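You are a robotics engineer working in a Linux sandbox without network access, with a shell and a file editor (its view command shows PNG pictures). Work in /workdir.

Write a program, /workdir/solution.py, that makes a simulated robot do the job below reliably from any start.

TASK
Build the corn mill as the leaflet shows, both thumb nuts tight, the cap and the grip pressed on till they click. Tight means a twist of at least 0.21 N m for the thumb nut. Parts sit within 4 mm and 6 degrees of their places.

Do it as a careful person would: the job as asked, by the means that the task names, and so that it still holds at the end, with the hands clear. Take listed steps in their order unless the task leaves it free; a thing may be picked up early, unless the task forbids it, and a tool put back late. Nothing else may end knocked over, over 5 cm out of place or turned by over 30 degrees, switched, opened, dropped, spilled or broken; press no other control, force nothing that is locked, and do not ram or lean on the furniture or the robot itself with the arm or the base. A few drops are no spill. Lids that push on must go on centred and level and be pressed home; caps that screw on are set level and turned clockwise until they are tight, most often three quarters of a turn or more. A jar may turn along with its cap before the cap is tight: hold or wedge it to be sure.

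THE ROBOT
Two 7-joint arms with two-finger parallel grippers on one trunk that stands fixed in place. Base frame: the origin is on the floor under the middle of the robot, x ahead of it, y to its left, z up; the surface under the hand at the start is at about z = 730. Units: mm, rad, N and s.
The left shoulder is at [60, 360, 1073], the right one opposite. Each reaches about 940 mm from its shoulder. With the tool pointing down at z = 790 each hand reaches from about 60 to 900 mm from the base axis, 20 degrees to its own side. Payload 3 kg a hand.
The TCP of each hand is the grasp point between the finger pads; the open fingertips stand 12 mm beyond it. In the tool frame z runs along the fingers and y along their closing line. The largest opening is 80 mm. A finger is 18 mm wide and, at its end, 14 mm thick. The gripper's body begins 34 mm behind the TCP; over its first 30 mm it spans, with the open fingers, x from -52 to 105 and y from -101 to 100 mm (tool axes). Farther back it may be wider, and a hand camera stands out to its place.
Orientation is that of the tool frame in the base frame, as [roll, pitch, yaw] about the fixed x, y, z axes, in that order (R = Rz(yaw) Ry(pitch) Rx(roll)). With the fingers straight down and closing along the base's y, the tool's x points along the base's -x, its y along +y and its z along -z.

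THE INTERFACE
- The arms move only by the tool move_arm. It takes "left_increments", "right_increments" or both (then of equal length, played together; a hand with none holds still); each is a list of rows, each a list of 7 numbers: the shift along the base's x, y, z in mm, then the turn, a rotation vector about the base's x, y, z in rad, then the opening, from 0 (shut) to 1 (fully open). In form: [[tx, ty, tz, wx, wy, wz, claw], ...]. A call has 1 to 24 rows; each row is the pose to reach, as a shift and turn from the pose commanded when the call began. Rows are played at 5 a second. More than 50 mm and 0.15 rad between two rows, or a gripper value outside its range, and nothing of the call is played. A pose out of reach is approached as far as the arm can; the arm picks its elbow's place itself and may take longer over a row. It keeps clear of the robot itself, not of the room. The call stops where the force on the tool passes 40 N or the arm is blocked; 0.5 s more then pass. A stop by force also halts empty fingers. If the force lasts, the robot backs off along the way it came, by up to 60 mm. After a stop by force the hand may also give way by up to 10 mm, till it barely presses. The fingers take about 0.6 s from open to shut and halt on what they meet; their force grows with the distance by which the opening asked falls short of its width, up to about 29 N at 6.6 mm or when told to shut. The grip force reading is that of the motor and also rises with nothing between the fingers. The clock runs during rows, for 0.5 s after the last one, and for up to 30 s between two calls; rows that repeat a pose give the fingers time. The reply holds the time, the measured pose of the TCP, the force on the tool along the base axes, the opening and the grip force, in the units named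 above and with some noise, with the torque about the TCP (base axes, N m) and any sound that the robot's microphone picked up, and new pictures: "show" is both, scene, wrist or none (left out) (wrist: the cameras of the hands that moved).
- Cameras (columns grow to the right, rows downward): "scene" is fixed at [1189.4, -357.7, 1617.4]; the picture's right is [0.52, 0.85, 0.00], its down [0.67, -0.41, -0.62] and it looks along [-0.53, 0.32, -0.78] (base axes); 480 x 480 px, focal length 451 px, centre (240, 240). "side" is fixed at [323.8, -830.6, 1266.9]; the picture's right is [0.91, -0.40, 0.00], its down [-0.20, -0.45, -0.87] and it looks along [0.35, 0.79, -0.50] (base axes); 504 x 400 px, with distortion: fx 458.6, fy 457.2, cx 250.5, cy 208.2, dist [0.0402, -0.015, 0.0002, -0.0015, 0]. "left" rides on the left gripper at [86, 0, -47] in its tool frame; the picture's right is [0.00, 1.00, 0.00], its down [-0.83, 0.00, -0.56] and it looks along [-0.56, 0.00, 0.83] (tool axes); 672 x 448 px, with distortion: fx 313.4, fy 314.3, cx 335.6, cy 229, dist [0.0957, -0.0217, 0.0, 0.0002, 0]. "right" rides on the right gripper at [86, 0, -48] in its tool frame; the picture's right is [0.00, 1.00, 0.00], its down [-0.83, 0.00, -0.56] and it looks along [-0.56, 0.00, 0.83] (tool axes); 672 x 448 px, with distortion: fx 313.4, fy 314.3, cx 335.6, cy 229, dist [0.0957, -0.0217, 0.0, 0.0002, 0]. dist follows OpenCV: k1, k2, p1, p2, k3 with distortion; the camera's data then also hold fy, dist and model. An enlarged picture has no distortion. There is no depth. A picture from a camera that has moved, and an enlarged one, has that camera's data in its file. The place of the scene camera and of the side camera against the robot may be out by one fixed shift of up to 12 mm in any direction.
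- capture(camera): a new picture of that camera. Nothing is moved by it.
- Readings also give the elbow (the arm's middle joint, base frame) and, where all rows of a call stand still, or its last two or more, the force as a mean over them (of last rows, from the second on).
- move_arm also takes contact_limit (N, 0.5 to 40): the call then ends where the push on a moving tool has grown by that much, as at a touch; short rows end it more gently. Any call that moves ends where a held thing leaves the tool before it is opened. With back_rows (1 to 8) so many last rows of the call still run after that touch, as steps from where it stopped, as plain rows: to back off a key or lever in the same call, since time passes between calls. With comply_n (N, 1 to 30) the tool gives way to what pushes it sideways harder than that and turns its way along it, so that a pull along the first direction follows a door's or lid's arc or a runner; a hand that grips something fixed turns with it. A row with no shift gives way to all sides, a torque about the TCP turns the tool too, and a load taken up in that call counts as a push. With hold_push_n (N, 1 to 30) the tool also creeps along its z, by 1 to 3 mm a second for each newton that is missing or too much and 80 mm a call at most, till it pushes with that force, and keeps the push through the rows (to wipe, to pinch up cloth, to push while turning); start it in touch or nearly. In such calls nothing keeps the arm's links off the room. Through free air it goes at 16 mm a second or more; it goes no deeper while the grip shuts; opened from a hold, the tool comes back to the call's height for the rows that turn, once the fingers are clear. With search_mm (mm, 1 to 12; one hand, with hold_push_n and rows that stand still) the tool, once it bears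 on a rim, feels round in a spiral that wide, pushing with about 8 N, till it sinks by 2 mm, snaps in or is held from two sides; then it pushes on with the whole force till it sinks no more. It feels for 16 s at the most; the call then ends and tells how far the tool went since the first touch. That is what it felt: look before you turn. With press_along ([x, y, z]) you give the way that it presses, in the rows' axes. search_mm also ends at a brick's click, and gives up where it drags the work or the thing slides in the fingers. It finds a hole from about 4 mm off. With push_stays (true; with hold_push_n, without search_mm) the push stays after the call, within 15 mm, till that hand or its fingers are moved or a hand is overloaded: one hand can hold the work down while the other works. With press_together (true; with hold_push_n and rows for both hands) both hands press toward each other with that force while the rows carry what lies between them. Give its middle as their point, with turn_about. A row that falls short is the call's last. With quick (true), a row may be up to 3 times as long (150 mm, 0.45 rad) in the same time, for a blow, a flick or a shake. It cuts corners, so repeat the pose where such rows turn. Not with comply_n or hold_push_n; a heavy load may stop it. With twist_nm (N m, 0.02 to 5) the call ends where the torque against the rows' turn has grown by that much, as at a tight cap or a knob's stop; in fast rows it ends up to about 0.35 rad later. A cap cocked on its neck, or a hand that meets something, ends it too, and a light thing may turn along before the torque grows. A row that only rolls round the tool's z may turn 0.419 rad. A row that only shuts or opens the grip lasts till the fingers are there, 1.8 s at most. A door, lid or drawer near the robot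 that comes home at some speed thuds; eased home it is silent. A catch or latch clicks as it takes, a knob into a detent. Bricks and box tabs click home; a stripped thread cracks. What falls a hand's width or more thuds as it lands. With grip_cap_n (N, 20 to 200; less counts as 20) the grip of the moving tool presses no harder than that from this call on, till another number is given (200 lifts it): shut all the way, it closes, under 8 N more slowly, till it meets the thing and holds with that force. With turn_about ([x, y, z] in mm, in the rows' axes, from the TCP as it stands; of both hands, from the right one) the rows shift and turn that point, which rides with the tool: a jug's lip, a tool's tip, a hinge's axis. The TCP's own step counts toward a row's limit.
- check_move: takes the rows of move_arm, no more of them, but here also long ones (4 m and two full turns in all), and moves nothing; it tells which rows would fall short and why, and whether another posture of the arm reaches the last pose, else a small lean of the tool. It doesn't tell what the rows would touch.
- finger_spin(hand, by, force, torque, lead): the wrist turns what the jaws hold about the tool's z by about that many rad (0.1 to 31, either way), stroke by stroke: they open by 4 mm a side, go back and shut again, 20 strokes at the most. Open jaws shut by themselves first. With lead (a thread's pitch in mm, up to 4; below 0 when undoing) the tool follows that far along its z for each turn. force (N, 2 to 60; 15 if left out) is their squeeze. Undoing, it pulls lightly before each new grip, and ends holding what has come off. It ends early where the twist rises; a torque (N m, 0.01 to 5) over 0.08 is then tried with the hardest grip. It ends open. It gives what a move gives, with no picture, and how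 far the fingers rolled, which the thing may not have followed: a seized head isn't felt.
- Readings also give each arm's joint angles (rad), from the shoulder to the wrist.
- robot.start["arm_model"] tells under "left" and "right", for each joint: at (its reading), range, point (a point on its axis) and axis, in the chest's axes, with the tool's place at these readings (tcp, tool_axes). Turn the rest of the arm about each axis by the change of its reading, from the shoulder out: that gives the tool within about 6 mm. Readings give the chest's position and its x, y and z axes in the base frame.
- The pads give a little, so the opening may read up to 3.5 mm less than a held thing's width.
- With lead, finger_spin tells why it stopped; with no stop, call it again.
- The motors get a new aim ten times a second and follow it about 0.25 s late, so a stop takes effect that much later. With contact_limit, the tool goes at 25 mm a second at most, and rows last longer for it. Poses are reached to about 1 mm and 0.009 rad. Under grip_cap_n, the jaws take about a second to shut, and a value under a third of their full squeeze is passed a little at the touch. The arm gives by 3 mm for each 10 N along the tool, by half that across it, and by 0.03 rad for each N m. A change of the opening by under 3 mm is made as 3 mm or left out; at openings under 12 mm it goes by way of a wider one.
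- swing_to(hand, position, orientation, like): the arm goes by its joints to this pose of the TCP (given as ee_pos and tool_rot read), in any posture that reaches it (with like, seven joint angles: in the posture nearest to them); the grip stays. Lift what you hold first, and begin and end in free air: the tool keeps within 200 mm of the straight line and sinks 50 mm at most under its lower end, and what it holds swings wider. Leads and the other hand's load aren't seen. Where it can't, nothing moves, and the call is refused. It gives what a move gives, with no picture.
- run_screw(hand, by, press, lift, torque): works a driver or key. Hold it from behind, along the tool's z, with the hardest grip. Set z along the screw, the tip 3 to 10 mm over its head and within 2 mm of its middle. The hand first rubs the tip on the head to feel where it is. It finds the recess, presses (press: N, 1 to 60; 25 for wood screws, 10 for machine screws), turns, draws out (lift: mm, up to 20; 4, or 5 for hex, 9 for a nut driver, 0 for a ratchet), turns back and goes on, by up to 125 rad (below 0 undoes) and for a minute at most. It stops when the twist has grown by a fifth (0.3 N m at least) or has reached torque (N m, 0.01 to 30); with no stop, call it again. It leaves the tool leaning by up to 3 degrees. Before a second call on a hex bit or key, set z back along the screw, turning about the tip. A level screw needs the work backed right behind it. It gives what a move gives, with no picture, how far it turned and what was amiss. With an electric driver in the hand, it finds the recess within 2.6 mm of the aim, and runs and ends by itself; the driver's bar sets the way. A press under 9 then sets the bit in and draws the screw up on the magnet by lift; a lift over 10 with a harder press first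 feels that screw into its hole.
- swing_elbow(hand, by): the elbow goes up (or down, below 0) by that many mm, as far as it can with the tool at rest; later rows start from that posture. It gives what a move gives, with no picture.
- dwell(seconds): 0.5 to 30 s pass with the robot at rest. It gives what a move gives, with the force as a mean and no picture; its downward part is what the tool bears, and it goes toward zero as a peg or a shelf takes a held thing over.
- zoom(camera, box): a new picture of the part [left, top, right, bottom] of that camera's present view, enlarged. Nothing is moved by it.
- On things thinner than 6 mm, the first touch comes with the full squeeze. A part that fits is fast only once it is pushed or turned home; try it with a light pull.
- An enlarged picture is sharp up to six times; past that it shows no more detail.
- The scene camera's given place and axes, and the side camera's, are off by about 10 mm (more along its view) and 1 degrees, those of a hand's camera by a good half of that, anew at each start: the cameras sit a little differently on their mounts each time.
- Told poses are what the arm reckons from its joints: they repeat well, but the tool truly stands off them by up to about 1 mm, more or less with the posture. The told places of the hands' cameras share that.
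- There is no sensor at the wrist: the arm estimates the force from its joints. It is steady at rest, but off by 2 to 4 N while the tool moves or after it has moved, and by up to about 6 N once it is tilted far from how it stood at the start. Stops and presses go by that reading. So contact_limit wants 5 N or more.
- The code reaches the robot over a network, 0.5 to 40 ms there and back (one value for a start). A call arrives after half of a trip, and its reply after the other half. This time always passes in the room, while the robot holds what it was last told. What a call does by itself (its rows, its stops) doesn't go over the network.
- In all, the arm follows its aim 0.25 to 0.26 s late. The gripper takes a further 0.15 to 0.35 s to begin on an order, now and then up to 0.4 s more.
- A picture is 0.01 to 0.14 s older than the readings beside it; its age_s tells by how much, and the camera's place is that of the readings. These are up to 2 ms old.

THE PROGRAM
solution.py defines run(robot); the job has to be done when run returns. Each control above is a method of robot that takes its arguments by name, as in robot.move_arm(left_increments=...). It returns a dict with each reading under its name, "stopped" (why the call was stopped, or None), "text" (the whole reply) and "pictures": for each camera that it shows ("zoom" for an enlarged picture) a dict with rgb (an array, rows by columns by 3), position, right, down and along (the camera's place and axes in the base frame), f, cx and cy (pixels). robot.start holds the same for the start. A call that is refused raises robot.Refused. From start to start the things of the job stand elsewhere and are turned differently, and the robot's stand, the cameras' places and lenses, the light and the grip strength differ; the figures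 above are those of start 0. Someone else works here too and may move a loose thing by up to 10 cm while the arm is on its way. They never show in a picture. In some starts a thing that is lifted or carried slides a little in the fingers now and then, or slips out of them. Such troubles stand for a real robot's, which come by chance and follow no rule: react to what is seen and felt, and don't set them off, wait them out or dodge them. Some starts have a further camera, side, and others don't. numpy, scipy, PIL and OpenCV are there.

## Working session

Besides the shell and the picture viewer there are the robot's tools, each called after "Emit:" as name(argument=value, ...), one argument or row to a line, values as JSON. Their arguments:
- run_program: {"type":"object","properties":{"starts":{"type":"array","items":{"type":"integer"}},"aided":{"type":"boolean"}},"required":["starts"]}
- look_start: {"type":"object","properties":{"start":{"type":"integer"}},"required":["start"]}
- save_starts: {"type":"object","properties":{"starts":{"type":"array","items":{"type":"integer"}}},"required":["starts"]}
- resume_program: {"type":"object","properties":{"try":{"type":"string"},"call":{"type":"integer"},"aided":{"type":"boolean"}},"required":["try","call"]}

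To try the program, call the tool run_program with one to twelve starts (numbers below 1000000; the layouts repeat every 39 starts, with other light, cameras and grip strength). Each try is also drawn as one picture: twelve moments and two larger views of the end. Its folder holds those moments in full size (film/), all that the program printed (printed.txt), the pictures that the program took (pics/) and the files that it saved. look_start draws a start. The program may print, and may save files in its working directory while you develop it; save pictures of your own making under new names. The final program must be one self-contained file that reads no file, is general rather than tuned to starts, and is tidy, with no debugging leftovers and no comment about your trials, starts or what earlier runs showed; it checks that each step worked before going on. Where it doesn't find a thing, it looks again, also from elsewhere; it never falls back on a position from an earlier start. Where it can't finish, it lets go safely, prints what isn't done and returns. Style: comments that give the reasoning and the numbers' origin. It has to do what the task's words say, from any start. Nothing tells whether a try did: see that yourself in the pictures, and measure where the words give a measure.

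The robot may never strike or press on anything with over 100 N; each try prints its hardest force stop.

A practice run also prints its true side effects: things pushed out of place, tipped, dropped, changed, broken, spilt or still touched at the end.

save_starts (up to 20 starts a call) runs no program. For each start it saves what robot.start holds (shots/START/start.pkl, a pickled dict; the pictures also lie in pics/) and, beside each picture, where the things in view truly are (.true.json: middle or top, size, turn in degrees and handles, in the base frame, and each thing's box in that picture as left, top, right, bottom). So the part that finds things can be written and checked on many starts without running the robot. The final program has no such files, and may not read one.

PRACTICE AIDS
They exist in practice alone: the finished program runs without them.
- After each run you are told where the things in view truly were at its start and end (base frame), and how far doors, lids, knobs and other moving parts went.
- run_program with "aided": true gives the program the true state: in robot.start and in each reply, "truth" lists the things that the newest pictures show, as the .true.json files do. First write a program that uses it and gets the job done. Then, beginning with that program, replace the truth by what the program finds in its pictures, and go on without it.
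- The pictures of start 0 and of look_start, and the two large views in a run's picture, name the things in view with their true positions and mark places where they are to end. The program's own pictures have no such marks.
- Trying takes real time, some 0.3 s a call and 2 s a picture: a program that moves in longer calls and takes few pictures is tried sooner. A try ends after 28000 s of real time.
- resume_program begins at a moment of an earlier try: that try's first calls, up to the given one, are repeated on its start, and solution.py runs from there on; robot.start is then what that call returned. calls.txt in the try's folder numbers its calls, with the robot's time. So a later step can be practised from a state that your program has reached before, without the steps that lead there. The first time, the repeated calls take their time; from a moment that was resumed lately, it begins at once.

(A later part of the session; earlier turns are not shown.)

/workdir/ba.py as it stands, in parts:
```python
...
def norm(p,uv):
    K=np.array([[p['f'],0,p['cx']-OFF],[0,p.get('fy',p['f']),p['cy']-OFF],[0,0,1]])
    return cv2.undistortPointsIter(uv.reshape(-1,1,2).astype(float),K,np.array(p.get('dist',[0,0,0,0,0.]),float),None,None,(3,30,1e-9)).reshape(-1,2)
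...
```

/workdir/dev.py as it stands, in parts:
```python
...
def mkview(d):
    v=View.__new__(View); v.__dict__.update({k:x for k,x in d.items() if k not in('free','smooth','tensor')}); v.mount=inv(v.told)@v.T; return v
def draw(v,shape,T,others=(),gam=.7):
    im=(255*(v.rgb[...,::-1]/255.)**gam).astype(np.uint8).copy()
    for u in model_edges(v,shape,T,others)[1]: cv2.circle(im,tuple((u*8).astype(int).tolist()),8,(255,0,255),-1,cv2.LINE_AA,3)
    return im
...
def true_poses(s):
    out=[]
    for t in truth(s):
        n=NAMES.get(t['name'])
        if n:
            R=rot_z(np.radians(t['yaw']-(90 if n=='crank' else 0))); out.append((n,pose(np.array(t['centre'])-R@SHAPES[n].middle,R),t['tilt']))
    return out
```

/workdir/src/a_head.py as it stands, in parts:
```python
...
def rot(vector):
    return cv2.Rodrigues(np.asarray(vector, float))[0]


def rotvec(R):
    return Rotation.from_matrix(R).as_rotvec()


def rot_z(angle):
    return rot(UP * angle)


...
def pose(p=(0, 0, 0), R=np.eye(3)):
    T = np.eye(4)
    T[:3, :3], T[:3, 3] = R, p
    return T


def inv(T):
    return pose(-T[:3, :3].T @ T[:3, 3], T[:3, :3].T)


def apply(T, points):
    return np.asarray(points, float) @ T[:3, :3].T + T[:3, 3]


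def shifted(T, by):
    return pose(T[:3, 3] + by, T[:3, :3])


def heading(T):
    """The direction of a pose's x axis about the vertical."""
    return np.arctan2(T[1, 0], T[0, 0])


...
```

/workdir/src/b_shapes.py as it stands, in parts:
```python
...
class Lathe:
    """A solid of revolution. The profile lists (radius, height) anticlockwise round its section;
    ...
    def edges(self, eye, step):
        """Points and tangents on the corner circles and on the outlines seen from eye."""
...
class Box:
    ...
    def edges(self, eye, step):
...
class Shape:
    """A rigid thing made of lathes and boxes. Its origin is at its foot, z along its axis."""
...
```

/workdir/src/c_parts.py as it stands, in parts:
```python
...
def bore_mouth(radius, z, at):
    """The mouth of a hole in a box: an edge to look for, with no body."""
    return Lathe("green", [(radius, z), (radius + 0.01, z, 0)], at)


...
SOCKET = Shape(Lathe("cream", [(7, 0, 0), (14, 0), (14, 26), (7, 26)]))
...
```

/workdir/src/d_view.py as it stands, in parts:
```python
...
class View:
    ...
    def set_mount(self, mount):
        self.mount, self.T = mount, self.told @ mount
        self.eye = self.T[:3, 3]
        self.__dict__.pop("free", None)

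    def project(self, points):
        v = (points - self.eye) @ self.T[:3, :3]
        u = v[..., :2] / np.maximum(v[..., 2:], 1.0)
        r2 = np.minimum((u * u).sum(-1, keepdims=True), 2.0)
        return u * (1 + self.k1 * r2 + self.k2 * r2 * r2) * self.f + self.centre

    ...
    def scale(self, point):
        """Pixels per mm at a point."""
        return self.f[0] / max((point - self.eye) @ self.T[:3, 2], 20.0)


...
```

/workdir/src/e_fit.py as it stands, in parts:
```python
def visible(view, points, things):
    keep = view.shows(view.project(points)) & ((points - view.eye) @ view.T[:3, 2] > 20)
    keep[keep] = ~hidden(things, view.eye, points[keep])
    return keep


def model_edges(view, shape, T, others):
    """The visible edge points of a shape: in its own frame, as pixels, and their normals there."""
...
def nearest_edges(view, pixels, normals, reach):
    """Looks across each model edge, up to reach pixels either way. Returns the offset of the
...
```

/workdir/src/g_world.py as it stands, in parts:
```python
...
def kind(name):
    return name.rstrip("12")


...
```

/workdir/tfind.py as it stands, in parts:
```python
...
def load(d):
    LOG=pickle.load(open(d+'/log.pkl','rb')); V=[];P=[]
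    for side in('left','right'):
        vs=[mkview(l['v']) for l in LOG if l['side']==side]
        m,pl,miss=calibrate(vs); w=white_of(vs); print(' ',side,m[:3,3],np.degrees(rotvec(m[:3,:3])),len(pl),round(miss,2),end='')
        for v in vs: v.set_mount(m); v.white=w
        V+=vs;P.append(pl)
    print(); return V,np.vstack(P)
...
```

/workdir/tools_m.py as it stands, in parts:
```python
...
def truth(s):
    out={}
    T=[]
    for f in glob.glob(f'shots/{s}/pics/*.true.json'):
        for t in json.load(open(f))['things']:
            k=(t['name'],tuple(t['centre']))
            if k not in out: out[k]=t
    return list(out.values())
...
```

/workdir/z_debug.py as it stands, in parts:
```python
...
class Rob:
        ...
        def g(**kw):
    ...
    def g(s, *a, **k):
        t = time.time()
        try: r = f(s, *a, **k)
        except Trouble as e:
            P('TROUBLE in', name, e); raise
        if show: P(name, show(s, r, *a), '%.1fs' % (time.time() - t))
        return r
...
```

```bash
cd /workdir && cat src/i_build.py z_debug.py x_model.py ed.py build.sh
```

```text
# ----------------------------------------------------------------------------------------------
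# Building the mill
# ----------------------------------------------------------------------------------------------

# The leaflet's steps. For each part: the part that takes it, and the heights of its foot over the
# foot of the base when it first meets that part and when it is home.
STEPS = {"pan": ("base", 38, 16), "bed": ("base", 50, 38), "runner": ("bed", 80, 60), "hopper": ("runner", 102, 82),
         "shaft": ("bed", 80, 50), "bridge": ("base", 162, 140), "nut1": ("base", 162, 150), "nut2": ("base", 162, 150),
         "bush": ("shaft", 191, 141), "crank": ("shaft", 191, 160), "cap": ("shaft", 191, 180), "grip": ("crank", 200, 172)}
# Coloured and large things first: what is found is then left out of the search for the rest.
SEARCH_ORDER = ("base", "bridge", "bed", "runner", "crank", "bush", "nut1", "nut2", "grip", "cap", "pan", "hopper", "shaft")
# The left hand's poses for the survey (x, y, z, yaw, forward pitch); the right hand's mirror them.
SURVEY = [(560, 330, 1090, 0.0, 0.3), (620, 300, 1070, 0.15, 0.0), (560, 170, 1060, 0.8, 0.15),
          (600, 330, 1050, -0.9, 0.1), (600, 60, 1080, 0.0, 0.35), (560, 90, 1050, -0.15, -0.25)]
LET_FALL = {"bridge": 5.0}  # the palm would meet the shaft before the bridge is home
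SEEN = 0.35  # the quality from which a fit counts


class Trouble(Exception):
    """A step went otherwise than planned and has to be begun again."""


class Builder:
    def __init__(self, robot):
        self.robot = robot
        self.arms = [Arm(robot, "left"), Arm(robot, "right")]
        self.world = World()
        self.planner = Planner(self.world, self.arms)
        self.built = []

    # Getting about

    def travel(self, arm, goal):
        """Takes a hand to a pose by a free way, with the other one parked, and lets it come to rest."""
        for other in self.arms:
            if other is not arm:
                self.park(other)
        self.follow(arm, *self.planner.route(arm, goal))

    def follow(self, arm, *goals):
        """Goes through the goals, halting to raise the elbow before it strays or the arm nears the wall."""
        def strays(q):
            near = self.world.board is not None and self.planner.link_gaps(arm, q, arm.held).min() < 10
            return arm.elbow_offset(q) > (35 if near else 70)

        poses = arm.path(*goals)
        while poses:
            count = next((k for k, q in enumerate(arm.postures(poses)) if k > 1 and strays(q)), len(poses))
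            self.go(arm, *poses[:count], rest=int(count == len(poses)))
            poses = poses[count:]
            if poses:
                arm.raise_elbow()

    def park(self, arm):
        home = pose(np.multiply(PARK, (1, arm.sign, 1)), DOWN)
        if np.linalg.norm(arm.p - home[:3, 3]) > 20:
            self.follow(arm, *(self.planner.route(arm, home) if self.world.board is not None else [home]))
            if abs(arm.q[2]) > 0.25:
                arm.straighten()

    def go(self, arm, *goals, **options):
        stopped = arm.move(*goals, **options)
        if stopped:
            raise Trouble(stopped)

    def settle(self, arm, T):
        """Corrects the pose if it is off by more than the half millimetre by which the joints stick."""
        if np.linalg.norm(arm.p - T[:3, 3]) > 0.8 or np.linalg.norm(rotvec(arm.T[:3, :3].T @ T[:3, :3])) > 0.005:
            self.go(arm, T, rest=1)

    # Looking

    def survey(self):
        """Takes pictures of the whole work place with both hands, calibrates their cameras, finds the parts."""
        views, places = [], []
        for arm in self.arms:
            self.park(arm)
        for arm in self.arms:
            own = []
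            for x, y, z, yaw, pitch in SURVEY:
                self.follow(arm, pose((x, arm.sign * y, z), rot_z(arm.sign * yaw) @ rot((0, pitch, 0)) @ DOWN))
                own.append(arm.capture())
            self.park(arm)
            own.append(arm.capture())
            arm.mount, features, _ = calibrate(own)
            arm.white = white_of(own)
            for view in own:
                view.set_mount(arm.mount)
                view.white = arm.white
            views += own
            places.append(features)
        self.world.leaflet = fit_leaflet(np.vstack(places))
        for name in SEARCH_ORDER:
            self.world.find(name, views)
            if name == "base":
                self.world.find_board(views)

    def calibrate_on_base(self, arm):
        """Corrects the camera's mount with the base as its target, seen from four sides."""
        world, views = self.world, []
        base = pose(np.r_[world.poses["base"][:2, 3], BOARD_Z], rot_z(heading(world.poses["base"])))
        over = base[:3, 3] + UP * (STUD_TOP + 50)
        for turn in (0.9, -0.3, -1.5, -2.7):
            self.travel(arm, pose(over, tool_axes(arm.azimuth(over) + arm.sign * turn)))
            views.append(arm.capture())
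        world.poses["base"] = fit(SHAPES["base"], base, views, world.things("base"), 4.0, (5, 5, 0.01, 1e-4, 1e-4, 0.1), remount=True)
        arm.mount = views[0].mount

    def seat(self, name):
        """The pose that a part is to have in the mill."""
        x, y, turn = {"nut1": (-STUD_X, 0, 0), "nut2": (STUD_X, 0, 0), "crank": (0, 0, -np.pi / 2),
                      "grip": (0, -PIN_X, 0)}.get(name, (0, 0, 0))
        return self.world.poses["base"] @ pose((x, y, STEPS[name][2]), rot_z(turn))

    def look_at(self, arm, name, T, reach, spread, axes=np.eye(3), margin=8.0):
        """Measures a part, expected at T, in an enlarged picture. Returns its pose and the fit's quality."""
        shape, others = shape_of(name), self.world.things(name, arm.held)
        if arm.held and arm.held != name:
            others.append((shape_of(arm.held), arm.T @ arm.hold))
        view = arm.zoom(apply(T, shape.hull), margin)
        T = fit(shape, T, [view], others, reach, spread, axes)
        return T, quality(shape, T, [view], others)

    def look_in_hand(self, arm):
        """Measures how the part sits in the fingers. The pads leave it free only in their own plane."""
        T, seen = self.look_at(arm, arm.held, arm.T @ arm.hold, 4.0, (2, 0.3, 3, 0.03, 0.1, 0.02), arm.T[:3, :3])
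        if seen < SEEN:
            raise Trouble(f"the {arm.held} is not seen in the fingers")
        arm.hold = inv(arm.T) @ T

    def look_at_mill(self, arm, name):
        """Measures the base, and the part that takes the next one. Returns where that one's foot enters."""
        world, receiver = self.world, STEPS[name][0]
        old = world.poses["base"]
        new, seen = self.look_at(arm, "base", old, 3.0, (2, 2, 0.3, 1e-4, 1e-4, 0.02))
        for part in ["base"] + self.built:
            world.poses[part] = new @ inv(old) @ world.poses[part]
        entry = shifted(self.seat(name), UP * (STEPS[name][1] - STEPS[name][2]))
        if receiver != "base":
            tipping = 0.02 if receiver == "shaft" else 0.003
            turning = 0.05 if receiver == "crank" else 1e-4
            T, seen = self.look_at(arm, receiver, world.poses[receiver], 3.0, (1, 1, 0.3, tipping, tipping, turning))
            world.poses[receiver] = T
            height = entry[2, 3] - T[2, 3]
            entry[:2, 3] = apply(T, (PIN_X if receiver == "crank" else 0, 0, height))[:2]
        return entry

    # Taking a part

    def sighting(self, name, part, tool):
        """A pose with the tool's axes from which the camera sees all of the part."""
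        shape = shape_of(name)
        along = apply(inv(tool), apply(part, shape.middle))[2]
        return backed(tool, max(40.0, 55 + 0.6 * min(shape.radius, 85) - along))

    def goal(self, name):
        return shifted(self.seat(name), UP * LET_FALL.get(name, 0))

    def plan_in_turn(self, name, T):
        """The plan for a part at T as it will be when the parts before it are in the mill."""
        later = copy.copy(self.world)
        later.poses = dict(later.poses, **{part: self.seat(part) for part in itertools.takewhile(name.__ne__, STEPS)})
        return Planner(later, self.arms).plan(name, T, self.goal(name))

    def lay_aside(self, name):
        """Moves a part to a place from which it can be built in when its turn comes."""
        T = self.world.poses[name]
        for spot in self.planner.spots(name, rot_z(np.pi / 2))[:8]:
            plan = self.plan_in_turn(name, spot) and self.planner.plan(name, T, spot)
            if plan:
                self.pick(name, plan)
                self.set_down(plan.arm, plan.place)
                return
        raise Trouble(f"there is no way to move the {name}")

    def set_down(self, arm, spot):
        name = arm.held
        self.travel(arm, shifted(spot, 25 * UP) @ inv(arm.hold))
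        self.look_in_hand(arm)
        tool = spot @ inv(arm.hold)
        self.go(arm, shifted(tool, 10 * UP), rest=1)
        arm.move(shifted(tool, -3 * UP), contact_limit=6)
        self.release(arm)

    def release(self, arm):
        """Opens the fingers and draws the hand up till its camera sees the part."""
        name, T = arm.held, arm.T @ arm.hold
        self.world.poses[name], arm.held = T, None
        arm.set_opening(PINCH[kind(name)][0] + SPARE)
        self.go(arm, raised(arm.T, self.sighting(name, T, arm.T)[2, 3]), step=25.0, rest=1)

    def pick(self, name, plan):
        world = self.world
        arm, width = plan.arm, PINCH[kind(name)][0]
        arm.opening = width + SPARE
        self.travel(arm, self.sighting(name, plan.pick, plan.pick @ plan.grasp))
        T, seen = self.look_at(arm, name, plan.pick, 5.0, (4, 4, 2, 0.1, 0.1, 1e-4 if shape_of(name).round else 0.1), margin=15.0)
        if seen < SEEN:
            raise Trouble(f"the {name} is not where it was")
        T = world.poses[name] = world.stood(name, T)
        tool = T @ plan.grasp
        self.go(arm, backed(tool, 25))
        self.go(arm, tool, contact_limit=10, rest=1)
        self.settle(arm, tool)
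        arm.set_opening(0)
        if not width - 4.5 < arm.gap < width + 2.5 or arm.gap < 0.3:
            raise Trouble(f"the fingers closed to {arm.gap:.1f} mm on the {name}")
        arm.held, arm.hold = name, inv(plan.grasp)
        self.go(arm, shifted(arm.T, 35 * (T[:3, 2] if name == "shaft" and tilt(T) < 10 else UP)), step=15.0)

    # Putting it in

    def place(self, plan):
        arm, name = plan.arm, plan.arm.held
        _, first, home = STEPS[name]
        tool = shifted(plan.place, UP * (first - home + 12)) @ plan.grasp
        aside = -min(shape_of(name).radius, 45) * tool[:3, 0] * (1, 1, 0) * (name not in ("pan", "hopper", "bridge", "shaft"))
        self.travel(arm, self.planner.clear(arm, shifted(tool, aside)))
        self.look_in_hand(arm)
        entry = self.look_at_mill(arm, name)
        held = arm.T @ arm.hold
        level = rot_between(held[:3, 2], UP) @ held[:3, :3]
        if not shape_of(name).round:
            level = rot_z(wrap(heading(entry) - heading(pose(R=level)), np.pi)) @ level
        tool = pose(entry[:3, 3], level) @ inv(arm.hold)
        self.go(arm, raised(tool, arm.p[2]), shifted(tool, 15 * UP), shifted(tool, 4 * UP), step=30.0, rest=1)
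        self.settle(arm, shifted(tool, 4 * UP))
        depth = first - home - LET_FALL.get(name, -1.5)
        if name == "bush":  # its bore meets the shaft, which may lean, and its stem then the bridge's hole
            end = shifted(pose(self.seat(name)[:3, 3], level) @ inv(arm.hold), 12 * UP)
            arm.move(shifted(tool, -8 * UP), end, shifted(end, -13.5 * UP), contact_limit=8)
        else:
            arm.move(shifted(tool, -depth * UP), contact_limit=8)
        short = arm.p[2] - (tool[2, 3] - first + home)
        print(name, "short of home by", round(short, 1))
        if kind(name) == "nut":
            arm.read(self.robot.finger_spin(hand=arm.side, by=20, force=30, torque=0.3, lead=1.25))
        elif name in ("cap", "grip"):
            arm.play([arm.T] * 8, hold_push_n=28)
        self.release(arm)
        self.world.poses[name] = pose(self.seat(name)[:3, 3], level)
        T, seen = self.look_at(arm, name, self.world.poses[name], 4.0, (2, 2, 4, 0.1, 0.1, 1e-4 if shape_of(name).round else 0.1))
        self.world.poses[name] = T
        self.built.append(name)

    def build(self):
        self.survey()
        for arm in self.arms:
            self.calibrate_on_base(arm)
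        for name in STEPS:
            if not self.plan_in_turn(name, self.world.poses[name]):
                self.lay_aside(name)
        self.steps()

    def steps(self):
        for name in STEPS:
            if name not in self.built:
                plan = self.planner.plan(name, self.world.poses[name], self.goal(name))
                self.pick(name, plan)
                self.place(plan)
        for arm in self.arms:
            self.park(arm)


def run(robot):
    Builder(robot).build()


# ---- development only ----
import pickle, time, os, sys, traceback
np.set_printoptions(suppress=True, precision=2, linewidth=200)
DBG = dict(n=0, t0=time.time(), calls=0, fits=[], last=None)
def P(*a): print('[%3d %3.0fs]' % (DBG['calls'], time.time() - DBG['t0']), *a, flush=True)
def dstr(A, B, mid=(0, 0, 0)):
    return 'd=%s r=%s' % (apply(B, mid) - apply(A, mid), np.degrees(rotvec(B[:3, :3] @ A[:3, :3].T)).round(1))
class Rob:
    def __init__(s, r): s.r = r; s.start = r.start; s.Refused = r.Refused
    def __getattr__(s, k):
        f = getattr(s.r, k)
        def g(**kw):
            rep = f(**kw); DBG['calls'] += 1; DBG['last'] = rep
            o = {a: b for a, b in kw.items() if 'increments' not in a and a not in ('position', 'orientation', 'like')}
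            if k not in ('capture', 'zoom'):
                side = kw.get('hand') or ('left' if 'left_increments' in kw else 'right')
                extra = [l for l in rep['text'].split('\n') if not l.startswith(('left_', 'right_', 'time', 'chest', 'left joints', 'right joints')) and l.strip()]
                rows = kw.get(side + '_increments', [[9] * 7])
                if o or extra or rep['stopped'] or not any(abs(v) > 1e-6 for v in rows[-1][:3]) and rows[-1][6] == 0:
                    P('   ', k, side[0], o, 'p', np.array(rep[side + '_ee_pos']), 'F', rep[side + '_ft_force'], 'M', rep[side + '_torque'], 'gap', rep[side + '_finger_gap'], ' | '.join(extra)[:420])
            return rep
        return g
def slim(v):
    d = {k: x for k, x in v.__dict__.items() if k not in ('free', 'smooth', 'tensor')}
    d['rgb'] = cv2.imencode('.jpg', d['rgb'], [1, 97])[1]; return d
_fit = fit
def fit(shape, T, views, others=(), *a, **k):
    R = _fit(shape, T, views, others, *a, **k)
    who = sys._getframe(1).f_code.co_name
    if who not in ('lie', 'find_board') :
        names = {id(s): n for n, s in SHAPES.items()}; name = names.get(id(shape), '?'); who = sys._getframe(2).f_code.co_name if who == 'look_at' else who
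        DBG['n'] += 1; v = views[-1]
        P('  fit', DBG['n'], who, name, 'at', R[:3, 3].round(1), 'tilt %.1f' % tilt(R), dstr(T, R), 'q %.2f' % quality(shape, R, views, others))
        im = (255 * (v.rgb[..., ::-1] / 255.) ** .7).astype(np.uint8).copy()
        for u in model_edges(v, shape, R, others)[1]: cv2.circle(im, tuple((u * 8).astype(int).tolist()), 10, (255, 0, 255), -1, cv2.LINE_AA, 3)
        im = im[::-1, ::-1].copy(); cv2.putText(im, '%d %s %s' % (DBG['n'], who, name), (5, 28), 0, 1, (0, 255, 255), 2)
        cv2.imwrite('fit_%03d.jpg' % DBG['n'], im)
        DBG['fits'].append(dict(n=DBG['n'], who=who, name=name, T0=T, T=R, views=[slim(v) for v in views], a=a, k=k, others=[(names[id(s)], X) for s, X in others if id(s) in names]))
    return R
def traced(cls, name, show=None):
    f = getattr(cls, name)
    def g(s, *a, **k):
        t = time.time()
        try: r = f(s, *a, **k)
        except Trouble as e:
            P('TROUBLE in', name, e); raise
        if show: P(name, show(s, r, *a), '%.1fs' % (time.time() - t))
        return r
    setattr(cls, name, g)
def showplan(s, r, name, *a):
    if r is None: return name + ' NONE'
    o = lambda T: '%s yaw %.0f lean %.0f' % (T[:3, 3].round(), np.degrees(yaw_and_lean(T[:3, :3])[0]), np.degrees(np.linalg.norm(yaw_and_lean(T[:3, :3])[1])))
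    return '%s %s cost %.2f pick %s place %s' % (name, r.arm.side, r.cost, o(r.pick @ r.grasp), o(r.place @ r.grasp))
traced(Planner, 'plan', showplan)
traced(World, 'find', lambda s, r, name, *a: '%s %s' % (name, '%s t%.0f' % (apply(s.poses[name], shape_of(name).middle).round(), tilt(s.poses[name])) if r else 'NONE'))
traced(Builder, 'calibrate_on_base', lambda s, r, arm: '%s %s' % (arm.mount[:3, 3], np.degrees(rotvec(arm.mount[:3, :3]))))
traced(Builder, 'survey', lambda s, r, *a: ' '.join('%s %s' % (arm.mount[:3, 3], np.degrees(rotvec(arm.mount[:3, :3]))) for arm in s.arms))
traced(Builder, 'look_in_hand', lambda s, r, arm: 'hold %s %s' % (arm.hold[:3, 3], arm.hold[:3, 2].round(3)))
traced(Builder, 'place')
_pick = Builder.pick
def pick(s, name, *a, **k):
    P('==== pick', name)
    st = dict(poses=s.world.poses, board=s.world.board, leaflet=(s.world.leaflet[0].solids[0].low, s.world.leaflet[0].solids[0].high, s.world.leaflet[1]) if s.world.leaflet else None,
              built=s.built, arms=[dict(mount=x.mount, white=x.white, opening=x.opening) for x in s.arms], start={k: v for k, v in s.robot.start.items() if k != 'pictures'},
              pictures={k: s.robot.start['pictures'][k] for k in ('left', 'right')}, calls=DBG['calls'],
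              extra={k: v for k, v in s.__dict__.items() if k not in ('robot', 'arms', 'world', 'planner', 'built')})
    pickle.dump(st, open('state_%03d_%s.pkl' % (DBG['calls'], name), 'wb'))
    return _pick(s, name, *a, **k)
Builder.pick = pick
def restore(robot, path):
    st = pickle.load(open(path, 'rb')); robot.start = dict(st['start'], pictures=st['pictures']); B = Builder(robot); DBG['calls'] = st['calls']
    B.world.poses, B.world.board, B.built = st['poses'], st['board'], st['built']; B.__dict__.update(st['extra'])
    lo, hi, T = st['leaflet']; B.world.leaflet = (Shape(Box('paper', *zip(lo, hi))), T)
    rep = robot.dwell(seconds=0.5)
    for x, d in zip(B.arms, st['arms']): x.__dict__.update(d); x.read(rep)
    return B
def run(robot):
    DBG['t0'] = time.time(); robot = Rob(robot)
    try: main(robot)
    except Exception: traceback.print_exc(file=sys.stdout)
    finally: pickle.dump(DBG['fits'], open('fits.pkl', 'wb')); P('end')
def main(robot): Builder(robot).build()
def main(robot):
    B=restore(robot,'/workdir/runs/012_start0/state_060_bridge.pkl'); W=B.world; LOG=[]
    for arm,names in zip(B.arms[::-1],(['base','bridge','nut2','hopper','grip','cap','crank'],['base','pan','bed','runner','bush','shaft'])):
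        for name in names:
            sh=shape_of(name); T=W.poses[name]; mid=apply(T,sh.middle)
            turns=(0.9,-0.3,-1.5,-2.7) if names.index(name)%2==0 else (-2.7,-1.5,-0.3,0.9)
            for k,turn in enumerate(turns):
                R=rot_z(arm.azimuth(mid)+arm.sign*turn)@rot((0,(0.25,-0.2,0.1,-0.1)[k],0))@DOWN
                goal=B.planner.clear(arm,backed(pose(mid,R),70+0.7*sh.radius))
                if arm.solve(goal) is None or B.planner.room(arm,goal)<12 or B.planner.link_gaps(arm,arm.solve(goal)).min()<20: print('skip',name,k); continue
                B.travel(arm,goal); print(name,k,arm.q,arm.elbow_offset(arm.q).round(),np.array(DBG["last"][arm.side+"_elbow"]))
                for pts in ([apply(T,sh.hull)]+([apply(T,[(0,0,16),(0,0,52)]),apply(T,[(108,0,135),(108,0,162)]),apply(T,[(-108,0,135),(-108,0,162)])] if name=='base' else [])):
                    v=arm.zoom(pts,8 if len(pts)>2 else 22); LOG.append(dict(name=name,side=arm.side,v=slim(v),T=arm.T))
            pickle.dump(dict(LOG=LOG,poses=W.poses),open('model.pkl','wb'))
def sub(f,a,b,n=1):
    f=f if '/' in f or f.endswith('.py') else __import__('glob').glob('src/%s_*.py'%f)[0]
    s=open(f).read(); assert s.count(a)>=1,(f,a); open(f,'w').write(s.replace(a,b,n))
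def between(f,a,b,new):
    f=f if '/' in f or f.endswith('.py') else __import__('glob').glob('src/%s_*.py'%f)[0]
    s=open(f).read(); i=s.index(a); j=s.index(b,i+1) if b else len(s); open(f,'w').write(s[:i]+new+s[j:])
#!/bin/bash
# usage: build.sh [extra.py]  -> solution.py
cat src/[a-z]_*.py "$@" > solution.py && python3 -m py_compile solution.py && wc -l solution.py
```

View /workdir/start0/pics/000_scene.png

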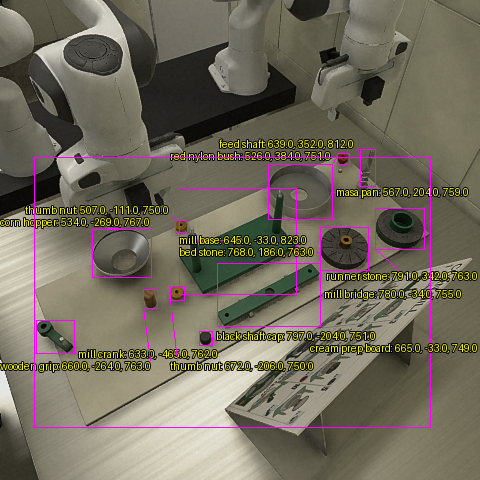

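```bash
cd /workdir && cat dev.py tools_m.py fm.py tplan.py tfind.py; ls runs; ls runs/016_start0 | head -30
```

```text
import glob,pickle
exec(''.join(open(f).read() for f in sorted(glob.glob('src/[a-z]_*.py'))))
from tools_m import truth,montage
np.set_printoptions(suppress=True,precision=2,linewidth=200)
def mkview(d):
    v=View.__new__(View); v.__dict__.update({k:x for k,x in d.items() if k not in('free','smooth','tensor')}); v.mount=inv(v.told)@v.T; return v
def draw(v,shape,T,others=(),gam=.7):
    im=(255*(v.rgb[...,::-1]/255.)**gam).astype(np.uint8).copy()
    for u in model_edges(v,shape,T,others)[1]: cv2.circle(im,tuple((u*8).astype(int).tolist()),8,(255,0,255),-1,cv2.LINE_AA,3)
    return im
NAMES={'mill base':'base','masa pan':'pan','bed stone':'bed','runner stone':'runner','corn hopper':'hopper','feed shaft':'shaft','mill bridge':'bridge','red nylon bush':'bush','mill crank':'crank','thumb nut':'nut','black shaft cap':'cap','wooden grip':'grip'}
def true_poses(s):
    out=[]
    for t in truth(s):
        n=NAMES.get(t['name'])
        if n:
            R=rot_z(np.radians(t['yaw']-(90 if n=='crank' else 0))); out.append((n,pose(np.array(t['centre'])-R@SHAPES[n].middle,R),t['tilt']))
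    return out
import json,glob,pickle,numpy as np,cv2
def truth(s):
    out={}
    T=[]
    for f in glob.glob(f'shots/{s}/pics/*.true.json'):
        for t in json.load(open(f))['things']:
            k=(t['name'],tuple(t['centre']))
            if k not in out: out[k]=t
    return list(out.values())
def montage(ims,cols,path,scale=1):
    h=max(i.shape[0] for i in ims);w=max(i.shape[1] for i in ims)
    rows=(len(ims)+cols-1)//cols
    M=np.zeros((rows*h,cols*w,3),np.uint8)
    for k,i in enumerate(ims):
        M[k//cols*h:k//cols*h+i.shape[0],k%cols*w:k%cols*w+i.shape[1]]=i
    if scale!=1: M=cv2.resize(M,None,fx=scale,fy=scale,interpolation=cv2.INTER_AREA if scale<1 else cv2.INTER_CUBIC)
    cv2.imwrite(path,M)
import sys
from tools_m import *
d=sorted(glob.glob('runs/'+sys.argv[1]+'*'))[-1]
ids=[]
for a in sys.argv[4:]:
    if '-' in a and a[0].isdigit(): x,y=a.split('-'); ids+=list(range(int(x),int(y)+1))
    else: ids.append(int(a) if a.isdigit() else a)
ims=[cv2.imread(d+('/fit_%03d.jpg'%i if isinstance(i,int) else '/'+i)) for i in ids]
montage([i for i in ims if i is not None],int(sys.argv[2]),'m1.png',float(sys.argv[3]))
from dev import *
import sys,time
class Rb: pass
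for s in map(int,sys.argv[1:]):
    r=Rb(); r.start=pickle.load(open(f'shots/{s}/start.pkl','rb')); B=Builder(r); W=B.world
    k=1
    for a,b,c in true_poses(s):
        if a=='nut': a+=str(k); k+=1
        W.poses[a]=b
    bd=[t for t in truth(s) if 'board' in t['name']][0]; W.board=pose((*bd['centre'][:2],742))
    for a in B.arms: a.T=pose(np.multiply(PARK,(1,a.sign,1)),DOWN); a.p=a.T[:3,3]
    for n in STEPS:
        t=time.time(); p=B.planner.plan(n,shifted(B.seat(n),UP*LET_FALL.get(n,0)))
        o = lambda T: '%s yaw %.0f lean %.0f' % (T[:3, 3].round(), np.degrees(yaw_and_lean(T[:3, :3])[0]), np.degrees(np.linalg.norm(yaw_and_lean(T[:3, :3])[1])))
        print(s,n,'NONE' if p is None else '%s %.2f %s | %s'%(p.arm.side,p.cost,o(p.pick@p.grasp),o(p.place@p.grasp)),'%.1fs'%(time.time()-t))
        W.poses[n]=B.seat(n)
from dev import *
import sys,time
def load(d):
    LOG=pickle.load(open(d+'/log.pkl','rb')); V=[];P=[]
    for side in('left','right'):
        vs=[mkview(l['v']) for l in LOG if l['side']==side]
        m,pl,miss=calibrate(vs); w=white_of(vs); print(' ',side,m[:3,3],np.degrees(rotvec(m[:3,:3])),len(pl),round(miss,2),end='')
        for v in vs: v.set_mount(m); v.white=w
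        V+=vs;P.append(pl)
    print(); return V,np.vstack(P)
if __name__=='__main__':
  for d in sorted(glob.glob('runs/009_*')+glob.glob('runs/010_*')):
    s=int(d.split('start')[1])
    if len(sys.argv)>1 and str(s) not in sys.argv: continue
    t0=time.time(); print(s,end=''); V,P=load(d); W=World(); W.leaflet=fit_leaflet(P); TP=true_poses(s%39)
    sh,T=W.leaflet; print('  leaflet',apply(T,[(sh.solids[0].low[0],0,0),(sh.solids[0].high[0],0,0)]).round().tolist(),round(tilt(T),1),'t',round(time.time()-t0))
    o=''
    for n in ['base','bridge','bed','runner','crank','bush','nut1','nut2','grip','cap','pan','hopper','shaft']:
        t1=time.time(); ok=W.find(n,V)
        if n=='base': W.find_board(V); o+=f'board {W.board[:3,3].round()} '
        if not ok: o+=f'**{n} NONE {W.last_quality:.2f}; '; continue
        T=W.poses[n]; m=apply(T,shape_of(n).middle); e,tl=min((np.linalg.norm(apply(b,SHAPES[a].middle)-m),c) for a,b,c in TP if a==kind(n))
        o+=f'{"**" if e>3 or abs(tilt(T)-tl)>5 else ""}{n} q{W.last_quality:.2f} e{e:.1f}'+(f' t{tilt(T):.0f}/{tl}' if tl or tilt(T)>3 else '')+f' {time.time()-t1:.0f}s; '
    print('  ',o,flush=True)
003_start0
004_start0
005_start0
006_start0
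007_start0
008_start0
009_start0
009_start1
010_start11
010_start13
010_start18
010_start22
010_start29
010_start34
010_start36
010_start4
011_start0
012_start0
013_start0
014_start0
015_start0
016_start0
calls.txt
film
film.png
fits.pkl
model.pkl
pics
printed.txt
solution.py
```

```bash
cd /workdir && cat > tmodel.py <<'EOF'
from dev import *
import sys
D=pickle.load(open('runs/016_start0/model.pkl','rb'))
for t in truth(0): print(t['name'],t['centre'],t['size'],t.get('yaw'))
PAR=dict(bx=124.5,by=59.5,bz=16.,boss_r=22,boss_c=35,boss_r2=20.3,boss_z=38,peg_r=12,peg_c=47,peg_r2=9.8,peg_z=50,post_r0=11,post_r1=8,post_z=140,stud_r=4,stud_r2=2.9,stud_z=162,stud_x=108,
 pan_h=22.6,pan_r=82,pan_z=34,pan_ri=79,pan_f=4,
 bed_r=55,bed_z=22,bed_br=13,bed_bz=42,bed_bi=6.6,
 run_r=55,run_z=22,run_cr=27,run_cz=42,run_ci=21.8,run_h=13.8,run_hz=4,
 hop_ri=29.5,hop_r=31.5,hop_z1=17,hop_R=64.1,hop_z2=43.5,hop_z=50,hop_Ri=62.4,hop_z2i=44.1,hop_z1i=17.8,
 sh_r=6,sh_z=141,sh_r2=4.5,
 br_x=124,br_y=16,br_z=10,br_h=10.6,br_s=4.6,
 nut_i=4.25,nut_r0=8,nut_z0=5,nut_r=14.3,nut_z=16,
 bu_i=6.5,bu_r0=10,bu_z0=9,bu_r=15.5,bu_z=19,
 cr_i=6.4,cr_r=14.5,cr_z=20,cr_x=73.7,cr_y=8.5,cr_az=11.7,pin_r=4.9,pin_z=40,pin_r2=3.6,pin_x=65,
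 cap_r=12,cap_c=16,cap_r2=10,cap_z=18,
 gr_r=12,gr_r2=10,gr_z=42,gr_r0=10.5)
def make(name,p):
    class Q: pass
    q=Q(); q.__dict__.update(p)
    post=lambda x:[Lathe("green", [(0, q.bz), (q.post_r0, q.bz), (q.post_r1, q.post_z), (0, q.post_z)], (x, 0)),Lathe("steel", [(0, q.post_z), (q.stud_r, q.post_z), (q.stud_r, q.stud_z-1.1, 0), (q.stud_r2, q.stud_z), (0, q.stud_z)], (x, 0))]
    return {
    "base": lambda:Shape(Box("green", (-q.bx,q.bx), (-q.by,q.by), (0, q.bz)),
                  Lathe("green", [(0, q.bz), (q.boss_r, q.bz), (q.boss_r, q.boss_z-3, 0), (q.boss_r2, q.boss_z), (0, q.boss_z)]),
                  Lathe("steel", [(0, q.boss_z), (q.peg_r, q.boss_z), (q.peg_r, q.peg_z-3, 0), (q.peg_r2, q.peg_z), (0, q.peg_z)]),
                  *post(-q.stud_x), *post(q.stud_x)),
    "pan": lambda:Shape(Lathe("steel", [(q.pan_h, 0), (q.pan_r, 0), (q.pan_r, q.pan_z), (q.pan_ri, q.pan_z), (q.pan_ri, q.pan_f), (q.pan_h, q.pan_f)])),
    "bed": lambda:Shape(Lathe("stone", [(12.6, 0), (q.bed_r, 0), (q.bed_r, q.bed_z), (13, q.bed_z, 0), (6.6, q.bed_z, 0), (6.6, 12, 0), (12.6, 12, 0)]),
                 Lathe("brass", [(6.6, q.bed_z, 0), (q.bed_br, q.bed_z), (q.bed_br, q.bed_bz), (q.bed_bi, q.bed_bz)])),
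    "runner": lambda:Shape(Lathe("stone", [(q.run_h, 0), (q.run_r, 0), (q.run_r, q.run_z), (21.8, q.run_z, 0), (21.8, q.run_hz, 0), (q.run_h, q.run_hz)]),
                    Lathe("green", [(q.run_ci, q.run_z, 0), (q.run_cr, q.run_z), (q.run_cr, q.run_cz), (q.run_ci, q.run_cz)])),
    "hopper": lambda:Shape(Lathe("steel", [(q.hop_ri, 0), (q.hop_r, 0, 0), (q.hop_r, q.hop_z1, 0), (q.hop_R, q.hop_z2), (q.hop_R, q.hop_z), (q.hop_Ri, q.hop_z),
                                    (q.hop_Ri, q.hop_z2i), (q.hop_ri, q.hop_z1i)])),
    "shaft": lambda:Shape(Lathe("steel", [(0, 0), (4.5, 0), (q.sh_r, 1.5, 0), (q.sh_r, 40, 0), (0, 40)]),
                   Lathe("steel", [(0, 80), (q.sh_r, 80, 0), (q.sh_r, q.sh_z-1.5, 0), (q.sh_r2, q.sh_z), (0, q.sh_z)])),
    "bridge": lambda:Shape(Box("green", (-q.br_x,q.br_x), (-q.br_y,q.br_y), (0, q.br_z)), bore_mouth(q.br_h, q.br_z, (0, 0)),
                    bore_mouth(q.br_s, q.br_z, (-q.stud_x, 0)), bore_mouth(q.br_s, q.br_z, (q.stud_x, 0))),
    "nut": lambda:Shape(Lathe("brass", [(q.nut_i, 0), (q.nut_r0, 0), (q.nut_r0, q.nut_z0), (q.nut_r, q.nut_z0), (q.nut_r, q.nut_z), (q.nut_i, q.nut_z)])),
    "bush": lambda:Shape(Lathe("red", [(q.bu_i, 0), (q.bu_r0, 0), (q.bu_r0, q.bu_z0), (q.bu_r, q.bu_z0), (q.bu_r, q.bu_z), (q.bu_i, q.bu_z)])),
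    "crank": lambda:Shape(Lathe("green", [(q.cr_i, 0), (q.cr_r, 0), (q.cr_r, q.cr_z), (q.cr_i, q.cr_z)]),
                   Box("green", (12, q.cr_x), (-q.cr_y,q.cr_y), (0, q.cr_az)),
                   Lathe("steel", [(0, q.cr_az), (q.pin_r, q.cr_az), (q.pin_r, q.pin_z-1.5, 0), (q.pin_r2, q.pin_z), (0, q.pin_z)], (q.pin_x, 0))),
    "cap": lambda:Shape(Lathe("black", [(6.3, 0), (q.cap_r, 0), (q.cap_r, q.cap_c), (q.cap_r2, q.cap_z), (0, q.cap_z), (0, 12), (6.3, 12, 0)])),
    "grip": lambda:Shape(Lathe("wood", [(5.3, 0), (q.gr_r0, 0), (q.gr_r, 2, 0), (q.gr_r, q.gr_z-2, 0), (q.gr_r2, q.gr_z), (0, q.gr_z), (0, 29), (5.3, 29, 0)])),
    }[kind(name)]()
def unslim(d):
    d=dict(d); d['rgb']=cv2.imdecode(d['rgb'],1); return mkview(d)
L=[(l['name'],l['side'],unslim(l['v'])) for l in D['LOG']]
poses={}
for n,T in D['poses'].items():
    poses[n]=pose((*T[:2,3],750 if n=='bridge' else 742),rot_z(heading(T)))
mounts={s:[v for n,sd,v in L if sd==s][0].mount for s in('left','right')}
names=sorted({n for n,_,_ in L}); keys=list(PAR); p=dict(PAR)
if len(sys.argv)>1:
    for a in sys.argv[1:]: k,x=a.split('='); p[k]=float(x)
p0=dict(p)
# per tool pose perturbation
tolds=[]; 
def tid(v):
    for i,t in enumerate(tolds):
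        if np.linalg.norm(t[:3,3]-v.told[:3,3])<2: return i
    tolds.append(v.told); return len(tolds)-1
ids=[tid(v) for _,_,v in L]; pert=np.zeros((len(tolds),3)); told0=[v.told.copy() for _,_,v in L]
nK=len(keys); oP=nK; oM=oP+4*len(names); oV=oM+12; N=oV+3*len(tolds)
for reach in [3,3,2,2,1.5,1.5,1,1,.7,.7,.5,.5,.5]:
    H=np.zeros((N,N)); g=np.zeros(N); S={n:make(n,p) for n in poses}; rms=[]
    dS={n:{k:make(n,dict(p,**{k:p[k]+1e-4})) for k in keys} for n in names}
    for n in names:
        dS[n]={k:s for k,s in dS[n].items() if s.hull.shape!=S[n].hull.shape or abs(s.hull-S[n].hull).max()>0}
        for s in dS[n].values(): s.step=S[n].step
    for (n,side,v),i,t0 in zip(L,ids,told0):
        v.told=shifted(t0,pert[i]); v.set_mount(mounts[side]); T=poses[n]; sh=S[n]; others=[(S[m],poses[m]) for m in poses if m!=n]+([(SOCKET,T)] if n=='shaft' else [])
        eye=apply(inv(T),v.eye); loc,tan=sh.edges(eye); keep=visible(v,apply(T,loc),[(sh,T),*others])
        local,pix,nor=model_edges(v,sh,T,others)
        if len(local)<6: continue
        pts=apply(T,local); sc=v.scale(pts.mean(0)); within=max(reach*sc,2.5); off,w=nearest_edges(v,pix,nor,within)
        shift=np.stack([((v.project(pts+e)-pix)*nor).sum(1)*10 for e in np.eye(3)/10],1); R=v.T[:3,:3]
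        J=np.zeros((len(pts),N))
        for k,s in dS[n].items():
            l2,_=s.edges(eye)
            if len(l2)==len(loc): J[:,keys.index(k)]=(((l2-loc)[keep]@T[:3,:3].T)*shift).sum(1)/1e-4
        j=oP+4*names.index(n); J[:,j:j+3]=shift; J[:,j+3]=np.cross(pts-T[:3,3],shift)[:,2]*(not sh.round)
        j=oM+6*(side=='right'); J[:,j:j+3]=-shift@R; J[:,j+3:j+6]=-np.cross(pts-v.eye,shift)@R
        J[:,oV+3*i:oV+3*i+3]=-shift
        w=w/(1+(2.5*off/within)**2)**2; rms.append(np.sqrt((w*off**2).sum()/w.sum())/sc); w=w*min(1,100/len(local))/(0.5+0.03*sc)**2
        H+=J.T@(J*w[:,None]); g+=J.T@(w*off)
    d=np.r_[np.full(nK,1/2.**2),np.tile([.01,.01,1e4,1],len(names)),np.tile([.05,.05,.05,1e4,1e4,1e4],2),np.full(3*len(tolds),1/.35**2)]
    d[oP+4*names.index('bridge')+2]=1; d[oP+4*names.index('shaft')+2]=1e4
    g[:nK]+=d[:nK]*np.array([p0[k]-p[k] for k in keys]); g[oV:]-=d[oV:]*pert.ravel()
    C=np.linalg.inv(H+np.diag(d)); x=C@g
    for k,dx in zip(keys,x): p[k]+=dx
    for i,n in enumerate(names):
        s=x[oP+4*i:oP+4*i+4]; poses[n]=pose(poses[n][:3,3]+s[:3],rot_z(s[3])@poses[n][:3,:3])
    for i,s in enumerate(('left','right')): mounts[s]=mounts[s]@pose(x[oM+6*i:oM+6*i+3],rot(x[oM+6*i+3:oM+6*i+6]))
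    pert+=x[oV:].reshape(-1,3)
    print(reach,np.mean(rms).round(3),end='; ')
print()
print(' '.join('%s=%.2f(%+.1f±%.2f)'%(k,p[k],p[k]-PAR[k],np.sqrt(C[i,i])) for i,k in enumerate(keys)))
for s in mounts: print(s,mounts[s][:3,3],np.degrees(rotvec(mounts[s][:3,:3])))
print('pert',pert.std(0),abs(pert).max(0))
TP=true_poses(0)
for n in names: print(n,poses[n][:3,3],min(((b[:3,3]-poses[n][:3,3]) for a,b,c in TP if a==kind(n)),key=np.linalg.norm))
S={n:make(n,p) for n in poses}
for k,(n,side,v) in enumerate(L):
    cv2.imwrite('/tmp/md_%03d.jpg'%k,draw(v,S[n],poses[n],[(S[m],poses[m]) for m in poses if m!=n])[::-1,::-1])
print([(k,n) for k,(n,_,_) in enumerate(L)])
EOF
time python3 tmodel.py
```

```text
mill base [645.0, -33.0, 823.0] [250.0, 120.0, 162.0] -91.0
masa pan [567.0, 204.0, 759.0] [164.0, 164.0, 34.0] -102.0
bed stone [768.0, 186.0, 763.0] [110.0, 110.0, 42.0] -91.0
runner stone [791.0, 342.0, 763.0] [110.0, 110.0, 42.0] -35.0
corn hopper [534.0, -269.0, 767.0] [129.0, 129.0, 50.0] 23.0
feed shaft [639.0, 352.0, 812.0] [22.0, 22.0, 141.0] -91.0
mill bridge [780.0, -34.0, 755.0] [248.0, 32.0, 10.0] -91.0
red nylon bush [526.0, 384.0, 751.0] [31.0, 31.0, 19.0] -42.0
mill crank [633.0, -465.0, 762.0] [29.0, 88.0, 40.0] 112.0
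thumb nut [672.0, -206.0, 750.0] [29.0, 29.0, 16.0] -45.0
thumb nut [507.0, -111.0, 750.0] [29.0, 29.0, 16.0] -36.0
black shaft cap [797.0, -204.0, 751.0] [24.0, 24.0, 18.0] -105.0
wooden grip [660.0, -264.0, 763.0] [24.0, 24.0, 42.0] -100.0
cream prep board [665.0, -33.0, 749.0] [880.0, 340.0, 38.0] -91.0
3 0.519; 3 0.288; 2 0.195; 2 0.185; 1.5 0.158; 1.5 0.154; 1 0.127; 1 0.123; 0.7 0.108; 0.7 0.104; 0.5 0.094; 0.5 0.092; 0.5 0.091; 
bx=125.46(+1.0±0.28) by=59.85(+0.3±0.14) bz=15.19(-0.8±0.33) boss_r=21.89(-0.1±0.05) boss_c=35.00(+0.0±2.00) boss_r2=20.03(-0.3±0.04) boss_z=38.24(+0.2±0.27) peg_r=12.04(+0.0±0.03) peg_c=47.00(+0.0±2.00) peg_r2=9.54(-0.3±0.02) peg_z=50.38(+0.4±0.25) post_r0=10.91(-0.1±0.03) post_r1=8.06(+0.1±0.02) post_z=139.21(-0.8±0.22) stud_r=3.97(-0.0±0.01) stud_r2=3.00(+0.1±0.01) stud_z=161.40(-0.6±0.23) stud_x=108.94(+0.9±0.23) pan_h=22.71(+0.1±0.08) pan_r=82.19(+0.2±0.24) pan_z=34.30(+0.3±0.24) pan_ri=79.23(+0.2±0.23) pan_f=4.04(+0.0±0.26) bed_r=55.20(+0.2±0.16) bed_z=21.97(-0.0±0.14) bed_br=13.04(+0.0±0.04) bed_bz=42.17(+0.2±0.16) bed_bi=6.68(+0.1±0.03) run_r=55.15(+0.1±0.16) run_z=21.99(-0.0±0.14) run_cr=27.06(+0.1±0.08) run_cz=42.16(+0.2±0.16) run_ci=21.88(+0.1±0.07) run_h=13.74(-0.1±0.07) run_hz=0.13(-3.9±0.19) hop_ri=29.60(+0.1±0.08) hop_r=31.50(+0.0±2.00) hop_z1=17.00(+0.0±2.00) hop_R=62.74(-1.4±0.16) hop_z2=39.74(-3.8±0.29) hop_z=50.20(+0.2±0.16) hop_Ri=62.74(+0.3±0.16) hop_z2i=44.32(+0.2±0.15) hop_z1i=17.99(+0.2±0.14) sh_r=6.02(+0.0±0.03) sh_z=141.43(+0.4±0.37) sh_r2=4.48(-0.0±0.02) br_x=124.84(+0.8±0.28) br_y=16.09(+0.1±0.04) br_z=9.63(-0.4±0.17) br_h=10.63(+0.0±0.06) br_s=4.74(+0.1±0.05) nut_i=4.34(+0.1±0.02) nut_r0=8.00(+0.0±2.00) nut_z0=4.89(-0.1±0.15) nut_r=14.60(+0.3±0.04) nut_z=16.09(+0.1±0.15) bu_i=6.53(+0.0±0.02) bu_r0=9.98(-0.0±0.09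) bu_z0=8.96(-0.0±0.11) bu_r=15.55(+0.1±0.05) bu_z=19.08(+0.1±0.12) cr_i=6.30(-0.1±0.02) cr_r=14.54(+0.0±0.04) cr_z=20.07(+0.1±0.09) cr_x=74.01(+0.3±0.18) cr_y=8.64(+0.1±0.03) cr_az=11.19(-0.5±0.10) pin_r=5.01(+0.1±0.02) pin_z=40.12(+0.1±0.13) pin_r2=3.49(-0.1±0.02) pin_x=64.29(-0.7±0.15) cap_r=12.03(+0.0±0.04) cap_c=16.09(+0.1±0.06) cap_r2=10.03(+0.0±0.03) cap_z=18.16(+0.2±0.07) gr_r=12.04(+0.0±0.04) gr_r2=10.09(+0.1±0.04) gr_z=42.69(+0.7±0.35) gr_r0=10.50(+0.0±2.00)
left [-2.43 -0.3   9.7 ] [0.21 0.02 0.16]
right [ 0.37  1.57 -9.1 ] [ 0.3  -0.26 -0.41]
pert [0.24 0.19 0.31] [0.64 0.56 1.21]
base [645.93 -32.75 742.  ] [-0.93 -0.25 -0.  ]
bed [768.23 186.07 742.  ] [-0.23 -0.07  0.  ]
bridge [781.12 -34.58 749.09] [-1.12  0.58  0.91]
bush [526.31 383.82 742.  ] [-0.31  0.18 -0.5 ]
cap [ 797.7  -204.66  742.  ] [-0.7   0.66  0.  ]
crank [ 605.46 -476.39  742.  ] [0.09 0.3  0.  ]
grip [ 660.09 -263.73  742.  ] [-0.09 -0.27 -0.  ]
hopper [ 534.02 -269.32  742.  ] [-0.02  0.32  0.  ]
nut2 [ 507.86 -111.18  742.  ] [-0.86  0.18  0.  ]
pan [567.39 204.14 742.01] [-0.39 -0.14 -0.01]
runner [791.98 341.8  742.  ] [-0.98  0.2   0.  ]
shaft [639.95 352.46 742.  ] [-0.95 -0.46 -0.5 ]
[(0, 'base'), (1, 'base'), (2, 'base'), (3, 'base'), (4, 'base'), (5, 'base'), (6, 'base'), (7, 'base'), (8, 'base'), (9, 'base'), (10, 'base'), (11, 'base'), (12, 'base'), (13, 'base'), (14, 'base'), (15, 'base'), (16, 'bridge'), (17, 'bridge'), (18, 'bridge'), (19, 'nut2'), (20, 'nut2'), (21, 'nut2'), (22, 'nut2'), (23, 'hopper'), (24, 'hopper'), (25, 'hopper'), (26, 'hopper'), (27, 'grip'), (28, 'grip'), (29, 'grip'), (30, 'grip'), (31, 'cap'), (32, 'cap'), (33, 'cap'), (34, 'cap'), (35, 'crank'), (36, 'crank'), (37, 'crank'), (38, 'crank'), (39, 'base'), (40, 'base'), (41, 'base'), (42, 'base'), (43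, 'base'), (44, 'base'), (45, 'base'), (46, 'base'), (47, 'base'), (48, 'base'), (49, 'base'), (50, 'base'), (51, 'base'), (52, 'base'), (53, 'base'), (54, 'base'), (55, 'pan'), (56, 'pan'), (57, 'pan'), (58, 'pan'), (59, 'bed'), (60, 'bed'), (61, 'bed'), (62, 'bed'), (63, 'runner'), (64, 'runner'), (65, 'runner'), (66, 'runner'), (67, 'bush'), (68, 'bush'), (69, 'bush'), (70, 'shaft'), (71, 'shaft'), (72, 'shaft'), (73, 'shaft')]
real	0m38.440s
user	0m45.778s
sys	0m0.664s
```

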